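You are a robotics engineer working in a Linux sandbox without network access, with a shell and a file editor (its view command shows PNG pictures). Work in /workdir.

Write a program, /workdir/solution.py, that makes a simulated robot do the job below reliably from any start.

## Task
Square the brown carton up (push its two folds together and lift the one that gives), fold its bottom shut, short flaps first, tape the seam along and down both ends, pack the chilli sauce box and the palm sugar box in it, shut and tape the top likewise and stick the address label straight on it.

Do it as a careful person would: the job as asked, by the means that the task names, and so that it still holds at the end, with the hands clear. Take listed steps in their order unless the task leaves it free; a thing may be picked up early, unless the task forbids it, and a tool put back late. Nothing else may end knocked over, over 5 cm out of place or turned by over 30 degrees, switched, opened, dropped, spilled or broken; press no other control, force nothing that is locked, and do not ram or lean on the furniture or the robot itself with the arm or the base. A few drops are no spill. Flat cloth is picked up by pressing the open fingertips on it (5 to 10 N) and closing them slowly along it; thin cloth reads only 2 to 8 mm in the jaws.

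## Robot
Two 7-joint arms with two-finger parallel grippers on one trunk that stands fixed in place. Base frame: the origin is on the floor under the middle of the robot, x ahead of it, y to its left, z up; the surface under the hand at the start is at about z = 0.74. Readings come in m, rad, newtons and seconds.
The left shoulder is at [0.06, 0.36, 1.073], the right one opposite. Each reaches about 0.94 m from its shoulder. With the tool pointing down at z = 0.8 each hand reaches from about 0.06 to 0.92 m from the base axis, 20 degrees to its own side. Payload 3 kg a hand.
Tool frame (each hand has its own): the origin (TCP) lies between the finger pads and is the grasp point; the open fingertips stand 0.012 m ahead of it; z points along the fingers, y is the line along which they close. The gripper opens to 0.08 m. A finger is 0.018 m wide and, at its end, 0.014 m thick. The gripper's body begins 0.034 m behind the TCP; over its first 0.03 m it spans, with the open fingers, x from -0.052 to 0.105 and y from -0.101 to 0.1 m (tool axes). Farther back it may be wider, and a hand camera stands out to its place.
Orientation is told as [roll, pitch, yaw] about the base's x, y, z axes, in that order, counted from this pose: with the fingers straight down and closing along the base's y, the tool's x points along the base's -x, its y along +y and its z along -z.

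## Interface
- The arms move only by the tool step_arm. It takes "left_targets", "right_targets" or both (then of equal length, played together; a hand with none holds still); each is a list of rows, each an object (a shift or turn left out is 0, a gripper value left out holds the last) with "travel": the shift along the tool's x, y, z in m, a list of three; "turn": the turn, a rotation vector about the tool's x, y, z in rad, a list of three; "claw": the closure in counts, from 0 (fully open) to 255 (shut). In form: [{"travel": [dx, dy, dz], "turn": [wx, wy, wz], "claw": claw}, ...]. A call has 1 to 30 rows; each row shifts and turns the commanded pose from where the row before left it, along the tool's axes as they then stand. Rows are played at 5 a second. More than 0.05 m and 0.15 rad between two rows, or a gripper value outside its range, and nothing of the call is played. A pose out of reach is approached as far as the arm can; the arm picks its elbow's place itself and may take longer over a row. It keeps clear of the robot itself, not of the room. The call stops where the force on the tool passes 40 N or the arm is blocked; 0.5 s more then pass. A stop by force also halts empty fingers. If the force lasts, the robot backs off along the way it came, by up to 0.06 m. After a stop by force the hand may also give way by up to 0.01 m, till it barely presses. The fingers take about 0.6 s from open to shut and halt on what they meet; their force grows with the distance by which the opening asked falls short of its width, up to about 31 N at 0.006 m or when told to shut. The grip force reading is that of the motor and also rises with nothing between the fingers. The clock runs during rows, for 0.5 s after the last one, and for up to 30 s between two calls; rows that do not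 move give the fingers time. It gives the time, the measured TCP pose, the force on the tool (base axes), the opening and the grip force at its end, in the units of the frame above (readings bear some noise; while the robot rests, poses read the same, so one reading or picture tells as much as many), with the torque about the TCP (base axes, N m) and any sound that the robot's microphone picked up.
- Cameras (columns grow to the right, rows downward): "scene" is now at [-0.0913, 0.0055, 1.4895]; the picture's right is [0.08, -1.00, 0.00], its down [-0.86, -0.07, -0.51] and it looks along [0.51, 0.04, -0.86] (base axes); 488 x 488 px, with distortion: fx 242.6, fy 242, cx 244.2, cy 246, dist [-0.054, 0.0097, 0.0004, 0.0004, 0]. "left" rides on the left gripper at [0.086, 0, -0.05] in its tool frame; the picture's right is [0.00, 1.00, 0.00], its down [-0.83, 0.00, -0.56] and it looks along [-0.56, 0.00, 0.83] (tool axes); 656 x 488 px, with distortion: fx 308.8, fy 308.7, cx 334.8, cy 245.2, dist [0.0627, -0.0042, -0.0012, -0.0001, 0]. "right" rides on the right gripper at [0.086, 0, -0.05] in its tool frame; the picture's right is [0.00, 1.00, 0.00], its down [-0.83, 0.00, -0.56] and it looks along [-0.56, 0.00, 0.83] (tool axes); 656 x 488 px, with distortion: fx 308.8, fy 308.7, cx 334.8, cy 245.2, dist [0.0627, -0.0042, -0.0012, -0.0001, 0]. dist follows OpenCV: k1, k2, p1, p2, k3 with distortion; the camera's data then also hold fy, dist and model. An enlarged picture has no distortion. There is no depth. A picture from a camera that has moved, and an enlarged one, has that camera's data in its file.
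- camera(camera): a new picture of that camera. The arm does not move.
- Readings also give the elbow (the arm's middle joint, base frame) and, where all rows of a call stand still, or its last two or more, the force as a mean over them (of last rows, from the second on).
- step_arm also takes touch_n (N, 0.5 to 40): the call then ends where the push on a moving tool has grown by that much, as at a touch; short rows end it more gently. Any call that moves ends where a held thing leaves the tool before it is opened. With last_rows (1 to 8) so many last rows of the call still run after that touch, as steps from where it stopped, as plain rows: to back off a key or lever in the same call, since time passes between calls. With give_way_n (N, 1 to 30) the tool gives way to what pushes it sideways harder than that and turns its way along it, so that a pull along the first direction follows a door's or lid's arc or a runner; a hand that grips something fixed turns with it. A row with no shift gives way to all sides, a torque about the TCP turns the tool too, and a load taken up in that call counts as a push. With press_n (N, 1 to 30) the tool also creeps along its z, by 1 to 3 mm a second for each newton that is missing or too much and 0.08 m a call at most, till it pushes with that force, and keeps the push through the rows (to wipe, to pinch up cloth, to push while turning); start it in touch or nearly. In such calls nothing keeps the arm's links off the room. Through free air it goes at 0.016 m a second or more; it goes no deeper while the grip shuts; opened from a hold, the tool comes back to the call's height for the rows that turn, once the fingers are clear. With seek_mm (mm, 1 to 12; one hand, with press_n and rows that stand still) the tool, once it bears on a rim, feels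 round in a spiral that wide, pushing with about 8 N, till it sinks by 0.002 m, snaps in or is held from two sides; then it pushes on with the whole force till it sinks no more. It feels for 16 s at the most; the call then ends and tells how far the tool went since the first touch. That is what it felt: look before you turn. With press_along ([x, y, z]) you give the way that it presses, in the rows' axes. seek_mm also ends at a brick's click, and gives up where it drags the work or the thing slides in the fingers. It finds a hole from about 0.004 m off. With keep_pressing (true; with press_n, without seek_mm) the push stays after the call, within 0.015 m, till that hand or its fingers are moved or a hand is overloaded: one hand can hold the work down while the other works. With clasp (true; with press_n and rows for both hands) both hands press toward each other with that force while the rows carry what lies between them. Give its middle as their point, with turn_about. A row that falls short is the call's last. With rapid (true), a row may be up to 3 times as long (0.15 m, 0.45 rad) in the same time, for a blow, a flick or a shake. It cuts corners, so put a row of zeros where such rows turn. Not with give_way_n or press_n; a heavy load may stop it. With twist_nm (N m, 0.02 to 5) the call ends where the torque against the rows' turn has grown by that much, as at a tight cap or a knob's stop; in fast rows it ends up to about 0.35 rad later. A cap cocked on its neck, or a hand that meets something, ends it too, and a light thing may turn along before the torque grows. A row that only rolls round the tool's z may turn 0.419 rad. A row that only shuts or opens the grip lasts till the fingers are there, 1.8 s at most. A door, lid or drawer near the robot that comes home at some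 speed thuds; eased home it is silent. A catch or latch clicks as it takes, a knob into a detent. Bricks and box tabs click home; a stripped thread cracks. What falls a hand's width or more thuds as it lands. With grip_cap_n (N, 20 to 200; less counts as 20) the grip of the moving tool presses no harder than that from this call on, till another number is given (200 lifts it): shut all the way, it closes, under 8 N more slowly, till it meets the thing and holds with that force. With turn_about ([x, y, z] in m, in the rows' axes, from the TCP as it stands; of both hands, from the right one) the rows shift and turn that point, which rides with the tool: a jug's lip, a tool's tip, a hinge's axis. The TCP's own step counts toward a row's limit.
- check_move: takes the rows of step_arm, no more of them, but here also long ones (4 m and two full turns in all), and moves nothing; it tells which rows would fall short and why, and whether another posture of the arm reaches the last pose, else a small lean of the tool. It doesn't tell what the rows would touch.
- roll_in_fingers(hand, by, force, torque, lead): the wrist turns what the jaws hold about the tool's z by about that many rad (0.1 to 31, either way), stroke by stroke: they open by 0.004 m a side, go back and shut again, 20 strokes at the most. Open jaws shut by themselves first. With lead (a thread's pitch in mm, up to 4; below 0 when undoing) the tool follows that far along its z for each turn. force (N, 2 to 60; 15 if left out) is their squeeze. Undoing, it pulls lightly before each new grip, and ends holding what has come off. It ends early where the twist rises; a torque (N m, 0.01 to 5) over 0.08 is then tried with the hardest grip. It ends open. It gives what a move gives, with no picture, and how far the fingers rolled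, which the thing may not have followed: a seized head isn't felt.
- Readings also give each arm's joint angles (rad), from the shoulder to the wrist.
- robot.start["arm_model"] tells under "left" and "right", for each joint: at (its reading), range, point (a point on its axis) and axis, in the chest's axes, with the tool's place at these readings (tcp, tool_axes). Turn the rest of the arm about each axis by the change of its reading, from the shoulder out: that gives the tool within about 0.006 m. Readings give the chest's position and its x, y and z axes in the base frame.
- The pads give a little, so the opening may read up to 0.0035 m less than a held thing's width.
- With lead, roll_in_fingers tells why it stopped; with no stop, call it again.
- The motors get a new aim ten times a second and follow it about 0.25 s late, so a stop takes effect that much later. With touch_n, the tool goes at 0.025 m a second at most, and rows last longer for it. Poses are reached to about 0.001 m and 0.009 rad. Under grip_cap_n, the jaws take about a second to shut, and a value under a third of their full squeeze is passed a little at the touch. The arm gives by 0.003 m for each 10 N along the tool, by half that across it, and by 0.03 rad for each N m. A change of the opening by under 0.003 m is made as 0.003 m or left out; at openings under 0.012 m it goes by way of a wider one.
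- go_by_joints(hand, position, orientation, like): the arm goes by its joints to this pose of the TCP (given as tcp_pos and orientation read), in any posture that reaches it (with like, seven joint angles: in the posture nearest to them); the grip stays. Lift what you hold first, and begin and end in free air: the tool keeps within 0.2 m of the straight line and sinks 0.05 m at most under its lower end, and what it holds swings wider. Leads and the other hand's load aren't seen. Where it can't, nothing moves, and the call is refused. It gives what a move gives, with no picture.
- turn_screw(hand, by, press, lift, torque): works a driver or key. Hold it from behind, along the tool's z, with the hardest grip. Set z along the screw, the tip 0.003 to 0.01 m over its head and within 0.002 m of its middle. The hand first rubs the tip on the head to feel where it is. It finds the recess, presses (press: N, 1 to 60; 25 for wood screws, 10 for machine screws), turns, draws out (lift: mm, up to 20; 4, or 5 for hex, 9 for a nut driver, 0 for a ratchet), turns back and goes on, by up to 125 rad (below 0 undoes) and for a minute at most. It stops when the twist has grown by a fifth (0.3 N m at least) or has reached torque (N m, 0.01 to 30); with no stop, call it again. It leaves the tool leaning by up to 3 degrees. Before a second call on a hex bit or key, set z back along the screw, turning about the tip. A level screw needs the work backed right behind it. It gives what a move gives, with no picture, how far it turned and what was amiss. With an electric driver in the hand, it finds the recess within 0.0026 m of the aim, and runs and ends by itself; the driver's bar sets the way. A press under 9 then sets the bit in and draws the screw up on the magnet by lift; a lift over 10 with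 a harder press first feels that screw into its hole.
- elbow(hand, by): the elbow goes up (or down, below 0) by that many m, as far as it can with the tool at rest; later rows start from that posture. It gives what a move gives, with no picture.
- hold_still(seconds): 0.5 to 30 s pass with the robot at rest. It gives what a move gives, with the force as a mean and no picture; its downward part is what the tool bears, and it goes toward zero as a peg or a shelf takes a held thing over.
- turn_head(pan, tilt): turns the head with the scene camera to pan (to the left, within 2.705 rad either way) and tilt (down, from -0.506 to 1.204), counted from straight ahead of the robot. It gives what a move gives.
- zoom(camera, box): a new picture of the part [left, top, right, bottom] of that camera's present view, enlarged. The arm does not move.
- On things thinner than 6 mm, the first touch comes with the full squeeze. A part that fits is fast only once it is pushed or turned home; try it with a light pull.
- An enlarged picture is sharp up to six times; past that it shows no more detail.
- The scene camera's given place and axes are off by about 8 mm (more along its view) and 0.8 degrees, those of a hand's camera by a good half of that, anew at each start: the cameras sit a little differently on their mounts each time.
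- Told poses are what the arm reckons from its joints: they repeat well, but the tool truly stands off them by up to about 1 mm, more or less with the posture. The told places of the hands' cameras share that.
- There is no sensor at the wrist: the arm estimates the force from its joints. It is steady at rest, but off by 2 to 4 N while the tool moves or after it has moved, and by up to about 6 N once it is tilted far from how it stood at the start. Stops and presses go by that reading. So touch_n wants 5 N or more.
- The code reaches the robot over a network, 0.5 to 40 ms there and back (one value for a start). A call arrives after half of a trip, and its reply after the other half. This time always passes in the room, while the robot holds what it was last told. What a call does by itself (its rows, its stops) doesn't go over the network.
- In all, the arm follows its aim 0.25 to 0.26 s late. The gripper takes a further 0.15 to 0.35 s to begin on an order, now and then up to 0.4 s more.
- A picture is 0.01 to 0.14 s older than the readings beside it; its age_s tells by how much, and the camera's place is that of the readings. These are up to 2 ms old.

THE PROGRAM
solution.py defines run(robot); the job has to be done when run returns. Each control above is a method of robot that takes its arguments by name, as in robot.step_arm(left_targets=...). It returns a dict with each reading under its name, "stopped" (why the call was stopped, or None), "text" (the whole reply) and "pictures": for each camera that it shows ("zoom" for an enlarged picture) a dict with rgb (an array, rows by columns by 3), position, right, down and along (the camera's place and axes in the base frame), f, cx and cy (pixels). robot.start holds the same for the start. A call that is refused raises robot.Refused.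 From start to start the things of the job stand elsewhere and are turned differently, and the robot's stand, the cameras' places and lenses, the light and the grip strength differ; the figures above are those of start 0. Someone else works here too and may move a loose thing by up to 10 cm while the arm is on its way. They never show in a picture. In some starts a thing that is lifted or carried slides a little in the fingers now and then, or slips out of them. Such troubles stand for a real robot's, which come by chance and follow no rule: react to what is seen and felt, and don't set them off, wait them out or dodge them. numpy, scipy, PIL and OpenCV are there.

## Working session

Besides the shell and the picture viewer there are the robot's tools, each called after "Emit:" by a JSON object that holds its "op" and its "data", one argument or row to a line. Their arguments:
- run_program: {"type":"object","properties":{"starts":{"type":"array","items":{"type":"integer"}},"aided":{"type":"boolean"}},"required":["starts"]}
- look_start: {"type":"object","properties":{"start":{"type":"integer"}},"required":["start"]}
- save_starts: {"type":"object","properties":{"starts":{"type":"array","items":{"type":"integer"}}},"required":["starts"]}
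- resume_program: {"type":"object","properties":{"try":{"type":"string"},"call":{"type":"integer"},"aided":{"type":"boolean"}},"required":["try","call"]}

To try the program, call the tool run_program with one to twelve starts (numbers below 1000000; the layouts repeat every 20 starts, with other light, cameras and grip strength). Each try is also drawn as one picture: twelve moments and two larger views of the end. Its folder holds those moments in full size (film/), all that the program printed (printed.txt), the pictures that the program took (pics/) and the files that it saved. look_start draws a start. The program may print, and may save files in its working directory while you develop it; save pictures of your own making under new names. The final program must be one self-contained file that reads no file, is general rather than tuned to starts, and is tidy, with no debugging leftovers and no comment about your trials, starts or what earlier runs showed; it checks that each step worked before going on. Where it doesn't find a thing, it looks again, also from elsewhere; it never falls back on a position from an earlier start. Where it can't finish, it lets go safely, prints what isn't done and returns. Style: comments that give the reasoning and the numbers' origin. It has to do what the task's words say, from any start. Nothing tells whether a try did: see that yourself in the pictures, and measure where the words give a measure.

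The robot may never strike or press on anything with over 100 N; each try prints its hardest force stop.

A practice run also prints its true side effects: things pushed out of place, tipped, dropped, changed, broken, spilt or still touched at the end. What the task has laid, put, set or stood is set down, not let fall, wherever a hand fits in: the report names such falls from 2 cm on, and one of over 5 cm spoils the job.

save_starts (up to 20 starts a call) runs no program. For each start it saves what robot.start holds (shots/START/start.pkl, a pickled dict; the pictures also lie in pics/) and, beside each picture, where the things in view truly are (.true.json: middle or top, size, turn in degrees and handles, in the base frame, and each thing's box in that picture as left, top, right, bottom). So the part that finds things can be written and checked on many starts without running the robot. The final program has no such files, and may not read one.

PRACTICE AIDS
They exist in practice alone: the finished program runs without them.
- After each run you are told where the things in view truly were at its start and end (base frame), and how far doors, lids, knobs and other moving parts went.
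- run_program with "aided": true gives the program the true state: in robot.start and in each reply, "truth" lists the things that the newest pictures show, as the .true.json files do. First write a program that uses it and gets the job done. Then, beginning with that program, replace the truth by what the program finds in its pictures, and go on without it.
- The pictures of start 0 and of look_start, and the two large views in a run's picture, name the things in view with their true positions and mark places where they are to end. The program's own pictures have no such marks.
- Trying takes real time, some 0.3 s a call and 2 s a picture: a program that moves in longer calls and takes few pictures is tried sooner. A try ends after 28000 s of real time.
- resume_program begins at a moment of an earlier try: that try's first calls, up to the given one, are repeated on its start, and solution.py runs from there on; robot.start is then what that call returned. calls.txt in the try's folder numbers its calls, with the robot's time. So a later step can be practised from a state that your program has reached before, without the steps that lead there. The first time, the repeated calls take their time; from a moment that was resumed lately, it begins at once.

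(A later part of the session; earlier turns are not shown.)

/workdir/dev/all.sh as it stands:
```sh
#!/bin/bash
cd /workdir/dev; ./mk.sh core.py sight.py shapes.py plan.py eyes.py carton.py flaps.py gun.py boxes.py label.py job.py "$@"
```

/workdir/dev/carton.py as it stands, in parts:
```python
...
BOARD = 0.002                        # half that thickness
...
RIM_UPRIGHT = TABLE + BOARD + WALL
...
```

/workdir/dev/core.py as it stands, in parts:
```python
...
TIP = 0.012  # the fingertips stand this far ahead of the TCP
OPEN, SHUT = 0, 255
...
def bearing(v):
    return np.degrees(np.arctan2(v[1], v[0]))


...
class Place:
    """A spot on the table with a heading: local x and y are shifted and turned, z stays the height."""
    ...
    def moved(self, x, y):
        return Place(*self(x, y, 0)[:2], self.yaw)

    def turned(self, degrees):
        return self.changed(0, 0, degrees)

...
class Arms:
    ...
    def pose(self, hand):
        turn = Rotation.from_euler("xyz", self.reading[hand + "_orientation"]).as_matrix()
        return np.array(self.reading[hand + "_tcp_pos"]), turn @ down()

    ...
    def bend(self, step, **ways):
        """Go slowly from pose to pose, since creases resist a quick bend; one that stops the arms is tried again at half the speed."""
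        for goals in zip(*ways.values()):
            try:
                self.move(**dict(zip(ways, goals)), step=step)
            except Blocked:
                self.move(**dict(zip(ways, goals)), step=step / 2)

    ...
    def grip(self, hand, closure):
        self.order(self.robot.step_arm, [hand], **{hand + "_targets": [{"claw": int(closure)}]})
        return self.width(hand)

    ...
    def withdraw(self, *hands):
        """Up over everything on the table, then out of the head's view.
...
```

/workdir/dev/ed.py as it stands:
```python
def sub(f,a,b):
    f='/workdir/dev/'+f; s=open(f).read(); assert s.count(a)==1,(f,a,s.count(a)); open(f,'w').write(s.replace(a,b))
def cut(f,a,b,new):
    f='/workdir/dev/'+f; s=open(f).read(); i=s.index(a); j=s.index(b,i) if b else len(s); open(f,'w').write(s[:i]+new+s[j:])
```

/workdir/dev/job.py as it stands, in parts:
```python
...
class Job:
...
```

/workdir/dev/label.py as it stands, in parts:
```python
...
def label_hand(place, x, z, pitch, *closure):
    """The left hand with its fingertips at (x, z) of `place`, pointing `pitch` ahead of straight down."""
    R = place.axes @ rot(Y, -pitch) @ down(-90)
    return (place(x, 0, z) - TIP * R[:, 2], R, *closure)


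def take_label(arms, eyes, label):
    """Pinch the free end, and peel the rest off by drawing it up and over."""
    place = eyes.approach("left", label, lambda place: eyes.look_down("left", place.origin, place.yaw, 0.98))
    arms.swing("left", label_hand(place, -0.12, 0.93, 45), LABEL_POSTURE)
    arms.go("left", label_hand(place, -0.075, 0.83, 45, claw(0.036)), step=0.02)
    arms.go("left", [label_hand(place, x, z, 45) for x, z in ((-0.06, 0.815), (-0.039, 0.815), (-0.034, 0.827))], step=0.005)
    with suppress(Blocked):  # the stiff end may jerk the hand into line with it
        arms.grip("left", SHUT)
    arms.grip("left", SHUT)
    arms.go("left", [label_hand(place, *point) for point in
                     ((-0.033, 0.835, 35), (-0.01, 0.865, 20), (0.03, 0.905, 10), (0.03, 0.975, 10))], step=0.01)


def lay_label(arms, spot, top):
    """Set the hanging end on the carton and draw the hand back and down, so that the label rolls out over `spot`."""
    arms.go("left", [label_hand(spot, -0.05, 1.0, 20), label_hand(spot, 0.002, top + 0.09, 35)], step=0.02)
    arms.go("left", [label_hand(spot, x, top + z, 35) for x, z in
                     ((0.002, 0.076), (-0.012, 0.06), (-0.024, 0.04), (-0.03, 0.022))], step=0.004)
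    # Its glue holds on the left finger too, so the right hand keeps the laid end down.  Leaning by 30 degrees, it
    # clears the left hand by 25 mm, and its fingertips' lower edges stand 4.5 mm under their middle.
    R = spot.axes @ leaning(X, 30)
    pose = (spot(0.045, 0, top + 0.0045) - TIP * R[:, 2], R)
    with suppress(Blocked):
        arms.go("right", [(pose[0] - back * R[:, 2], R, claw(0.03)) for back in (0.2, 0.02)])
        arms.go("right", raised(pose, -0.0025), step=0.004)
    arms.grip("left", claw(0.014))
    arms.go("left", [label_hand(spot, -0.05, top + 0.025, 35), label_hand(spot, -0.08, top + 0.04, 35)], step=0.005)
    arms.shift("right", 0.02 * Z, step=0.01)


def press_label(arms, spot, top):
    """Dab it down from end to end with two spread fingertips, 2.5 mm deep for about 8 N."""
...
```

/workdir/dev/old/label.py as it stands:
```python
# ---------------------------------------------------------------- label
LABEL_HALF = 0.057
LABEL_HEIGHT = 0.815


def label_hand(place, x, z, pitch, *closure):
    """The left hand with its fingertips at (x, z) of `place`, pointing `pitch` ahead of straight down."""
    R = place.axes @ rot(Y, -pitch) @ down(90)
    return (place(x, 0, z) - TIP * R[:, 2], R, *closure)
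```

```bash
cd /workdir/runs; for f in $(grep -l "take_label.*passed its limit" */trace.txt); do echo $f; grep -B1 -A3 "take_label.*passed its limit" $f | cut -c1-260; done; grep -n -i "label" /workdir/dev/label.py | head -3
```

```text
095_start200/trace.txt
527 926 step  take_label:1286 l[0.607 0.218 0.832] F[-2.  1.  1.] w0.0358 q[-1.   1.   1.1  2.2 -2.5  0.4  0. ] 
528 927 step  take_label:1287 l[0.61  0.217 0.84 ] F[0. 0. 6.] w0.0002 q[-1.   1.   1.1  2.2 -2.6  0.4  0. ] stopped in row 1 (left hand): the force on the tool passed its limit at 40 N (the readings are from after the stop); the commanded pose is now the meas
529 zoom  :0 scene
530 929 step  :0 l[0.61  0.218 0.84 ] F[-2.  1.  1.] w0.0799 q[-1.   1.   1.1  2.2 -2.6  0.4  0. ] 
531 931 step  withdraw:234 l[0.612 0.217 1.048] F[-0.  0.  1.] w0.0799 q[-0.4  0.1  0.4  2.1 -2.1 -0.3  0.2] 
095_start204/trace.txt
553 947 go_b  take_label:1284 l[0.582 0.011 0.938] F[ 0. -1.  0.] w0.0302 q[-0.8  1.2  1.3  2.1 -1.1  0.4 -1.9] 
554 949 step  take_label:1285 l[ 0.592 -0.024  0.875] F[-3. -2.  6.] w0.0358 q[-0.6  1.2  1.1  2.  -1.2  0.3 -1.9] stopped in row 6 (left hand): the force on the tool passed its limit at 54 N (the readings are from after the stop); the commanded pose is now th
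555 zoom  :0 scene
556 952 step  :0 l[ 0.592 -0.029  0.888] F[  2. -11.  25.] w0.0764 q[-0.6  1.2  1.2  2.  -1.2  0.3 -1.9] 
557 953 step  withdraw:234 l[ 0.592 -0.023  1.05 ] F[-2. -2. -1.] w0.0797 q[-0.8  1.1  1.5  2.1 -1.   0.6 -1.9] 
098_start301/trace.txt
422 772 step  take_label:1296 l[0.629 0.234 0.835] F[-4.  2. -1.] w0.0363 q[-0.8  0.7  0.9  2.2 -2.5  0.5  0.4] 
423 773 step  take_label:1298 l[0.632 0.233 0.841] F[2. 0. 5.] w0.0002 q[-0.8  0.7  0.9  2.2 -2.5  0.5  0.4] stopped in row 1 (left hand): the force on the tool passed its limit at 40 N (the readings are from after the stop); the commanded pose is now the meas
424 774 step  take_label:1299 l[0.633 0.233 0.842] F[ 2. -0.  3.] w0.0002 q[-0.8  0.7  0.9  2.2 -2.5  0.5  0.4] 
425 778 step  take_label:1300 l[0.701 0.224 0.985] F[ 0.  0. -2.] w0.0002 q[-0.7  0.6  1.1  1.9 -0.7  0.9 -1.1] 
426 783 step  lay_label:1306 l[ 0.548 -0.066  0.945] F[-2.  2. -1.] w0.0002 q[-0.5  0.9  1.2  2.1 -1.   0.4 -1.7] 
104_start516/trace.txt
521 862 step  take_label:1385 l[0.65  0.097 0.835] F[-2.  3.  1.] w0.0367 q[-0.7  1.1  1.   2.  -2.3  0.4 -0.2] 
522 864 step  take_label:1387 l[0.653 0.095 0.838] F[ 5. -2.  3.] w0.0002 q[-0.7  1.1  1.   2.  -2.3  0.4 -0.2] stopped in row 1 (left hand): the force on the tool passed its limit at 40 N (the readings are from after the stop); the commanded pose is now the m
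523 864 step  take_label:1388 l[0.653 0.095 0.838] F[ 5. -2.  4.] w0.0004 q[-0.7  1.1  1.   2.  -2.3  0.4 -0.2] 
524 869 step  take_label:1389 l[0.71  0.058 0.984] F[ 3. -2. -0.] w0.0004 q[-0.4  0.9  1.1  1.6 -0.9  1.1 -1.3] 
525 872 step  lay_label:1395 l[ 0.546 -0.091  0.943] F[ 2. -1. -2.] w0.0004 q[-0.5  1.   1.2  2.  -1.2  0.4 -1.4] 
1:# ---------------------------------------------------------------- label
2:# The label lies on the feeder at z = 0.815 and stands 24 mm out over its front.
3:LABEL_POSTURE = (-0.3, 0.9, 1.2, 2.0, -1.4, 0.7, 0.2)
```

```bash
cd /workdir/dev; python3 - <<'EOF'
from ed import *
cut('label.py','    with suppress(Blocked):  # the stiff end','\n\ndef lay_label','''    for _ in range(3):  # the stiff end may jerk the hand into line with it, and such a stop halts the fingers
        with suppress(Blocked):
            arms.grip("left", SHUT)
    arms.bend(0.01, left=[label_hand(place, *point) for point in
                          ((-0.033, 0.835, 35), (-0.01, 0.865, 20), (0.03, 0.905, 10), (0.03, 0.975, 10))])
''')
EOF
sed -n 10,28p label.py
cat > xlab.py <<'EOF'
class Inject:
    def __init__(s,r): s.r=r; s.start=r.start; s.Refused=r.Refused; s.k=0
    def __getattr__(s,name):
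        f=getattr(s.r,name)
        def g(**kw):
            o=f(**kw)
            if name=='step_arm' and 'left_targets' in kw and (s.k or kw['left_targets']==[{'claw':255}]):
                s.k+=1
                if s.k in (2,4): o=dict(o,stopped='injected stop'); print('stop injected',s.k)
            return o
        return g
def run(robot):
    job=Job(Inject(robot)); arms=job.arms; p,R=arms.pose('left'); tip=p+TIP*R[:,2]
    place=Place(*tip[:2],bearing(R[:,2])).moved(0.12,0)
    class E:
        def approach(s,*a): return place
    swing=arms.swing; arms.swing=lambda *a:None; take_label(arms,E(),None); arms.swing=swing
    spot=Place(0.552,-0.152,12).moved(0.045,0).turned(-90); top=RIM_UPRIGHT+BOARD
    lay_label(arms,spot,top); press_label(arms,spot,top); arms.withdraw()
EOF
./all.sh xlab.py
```

```text
def take_label(arms, eyes, label):
    """Pinch the free end, and peel the rest off by drawing it up and over."""
    place = eyes.approach("left", label, lambda place: eyes.look_down("left", place.origin, place.yaw, 0.98))
    arms.swing("left", label_hand(place, -0.12, 0.93, 45), LABEL_POSTURE)
    arms.go("left", label_hand(place, -0.075, 0.83, 45, claw(0.036)), step=0.02)
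    arms.go("left", [label_hand(place, x, z, 45) for x, z in ((-0.06, 0.815), (-0.039, 0.815), (-0.034, 0.827))], step=0.005)
    for _ in range(3):  # the stiff end may jerk the hand into line with it, and such a stop halts the fingers
        with suppress(Blocked):
            arms.grip("left", SHUT)
    arms.bend(0.01, left=[label_hand(place, *point) for point in
                          ((-0.033, 0.835, 35), (-0.01, 0.865, 20), (0.03, 0.905, 10), (0.03, 0.975, 10))])


def lay_label(arms, spot, top):
    """Set the hanging end on the carton and draw the hand back and down, so that the label rolls out over `spot`."""
    arms.go("left", [label_hand(spot, -0.05, 1.0, 20), label_hand(spot, 0.002, top + 0.09, 35)], step=0.02)
    arms.go("left", [label_hand(spot, x, top + z, 35) for x, z in
1787 /workdir/solution.py
```

Emit:
{"op": "resume_program", "data": {
  "try": "136_start1335",
  "call": 512
}}

```text
start 1335: the program ran to its end; ended at 981 s after 31 calls; force stops 0; side effects: none; picture: runs/140_start1335/film.png
truly, at the start (base frame, m): brown carton middle [0.562, -0.206, 0.742], turned -79.0 degrees; chilli sauce box middle [0.552, 0.006, 0.775], turned 30.0 degrees; brown carton inside top [0.518, -0.215, 0.828], turned -79.0 degrees; palm sugar box middle [0.58, 0.244, 0.765], turned -138.0 degrees; address label middle [0.791, 0.052, 0.815], turned -90.0 degrees; brown carton back bottom flap middle [0.504, -0.391, 0.752], turned to 0.0 degrees (shut 90.0, open 0.0); brown carton back wall middle [0.596, -0.373, 0.752], turned to 178.0 degrees (shut 90.0, open 0.0); brown carton front bottom flap middle [0.47, -0.225, 0.742], turned to 0.0 degrees (shut 90.0, open 0.0); brown carton left bottom flap middle [0.467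, -0.189, 0.749], turned to 0.0 degrees (shut 90.0, open 0.0); brown carton back top flap middle [0.688, -0.354, 0.752], turned to 0.0 degrees (shut 90.0, open 0.0); brown carton left wall middle [0.555, -0.172, 0.749], turned to 2.0 degrees (shut 90.0, open 0.0); brown carton front top flap middle [0.654, -0.188, 0.742], turned to 0.0 degrees (shut 90.0, open 0.0); brown carton left top flap middle [0.643, -0.154, 0.749], turned to 0.0 degrees (shut 90.0, open 0.0); red tape gun middle [0.636, -0.573, 0.769], turned 13.0 degrees; label feeder middle [0.817, 0.052, 0.777], turned -90.0 degrees
truly, at the end (base frame, m): brown carton middle [0.637, -0.132, 0.792], turned -78.0 degrees; address label middle [0.596, -0.143, 0.845], turned -167.0 degrees; red tape gun middle [0.64, -0.573, 0.769], turned 12.0 degrees; brown carton right top flap middle [0.567, -0.229, 0.839], turned to 89.7 degrees (shut 90.0, open 0.0); brown carton right wall middle [0.577, -0.271, 0.792], turned to 88.2 degrees (shut 90.0, open 0.0)
truly, parts that move: brown carton back bottom flap turns from 90 (shut) to 0 (open) degrees: 0 at the start, 0 to 0 on the way, 0 at the end; brown carton back wall turns from 90 (shut) to 0 (open) degrees: 178 at the start, 91.7 to 178 on the way, 91.8 at the end; brown carton front bottom flap turns from 90 (shut) to 0 (open) degrees: 0 at the start, 0 to 0 on the way, 0 at the end; brown carton left bottom flap turns from 90 (shut) to 0 (open) degrees: 0 at the start, 0 to 89.7 on the way, 89.7 at the end; brown carton back top flap turns from 90 (shut) to 0 (open) degrees: 0 at the start, 0 to 90 on the way, 89.8 at the end; brown carton left wall turns from 90 (shut) to 0 (open) degrees: 2 at the start, 2 to 88.3 on the way, 88.2 at the end; brown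 carton front top flap turns from 90 (shut) to 0 (open) degrees: 0 at the start, 0 to 90 on the way, 90 at the end; brown carton left top flap turns from 90 (shut) to 0 (open) degrees: 0 at the start, 0 to 89.7 on the way, 89.7 at the end
stop injected 2
stop injected 4
```

```bash
cd /workdir/dev; ./all.sh; cp ../solution.py old/final_e.py; diff old/final_d.py old/final_e.py; python3 -m pyflakes ../solution.py 2>&1 | head; grep -n "open(\|truth\|pickle" ../solution.py
```

```text
1766 /workdir/solution.py
1505,1509c1505,1509
<     with suppress(Blocked):  # the stiff end may jerk the hand into line with it
<         arms.grip("left", SHUT)
<     arms.grip("left", SHUT)
<     arms.go("left", [label_hand(place, *point) for point in
<                      ((-0.033, 0.835, 35), (-0.01, 0.865, 20), (0.03, 0.905, 10), (0.03, 0.975, 10))], step=0.01)
---
>     for _ in range(3):  # the stiff end may jerk the hand into line with it, and such a stop halts the fingers
>         with suppress(Blocked):
>             arms.grip("left", SHUT)
>     arms.bend(0.01, left=[label_hand(place, *point) for point in
>                           ((-0.033, 0.835, 35), (-0.01, 0.865, 20), (0.03, 0.905, 10), (0.03, 0.975, 10))])
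python3.13: No module named pyflakes
```

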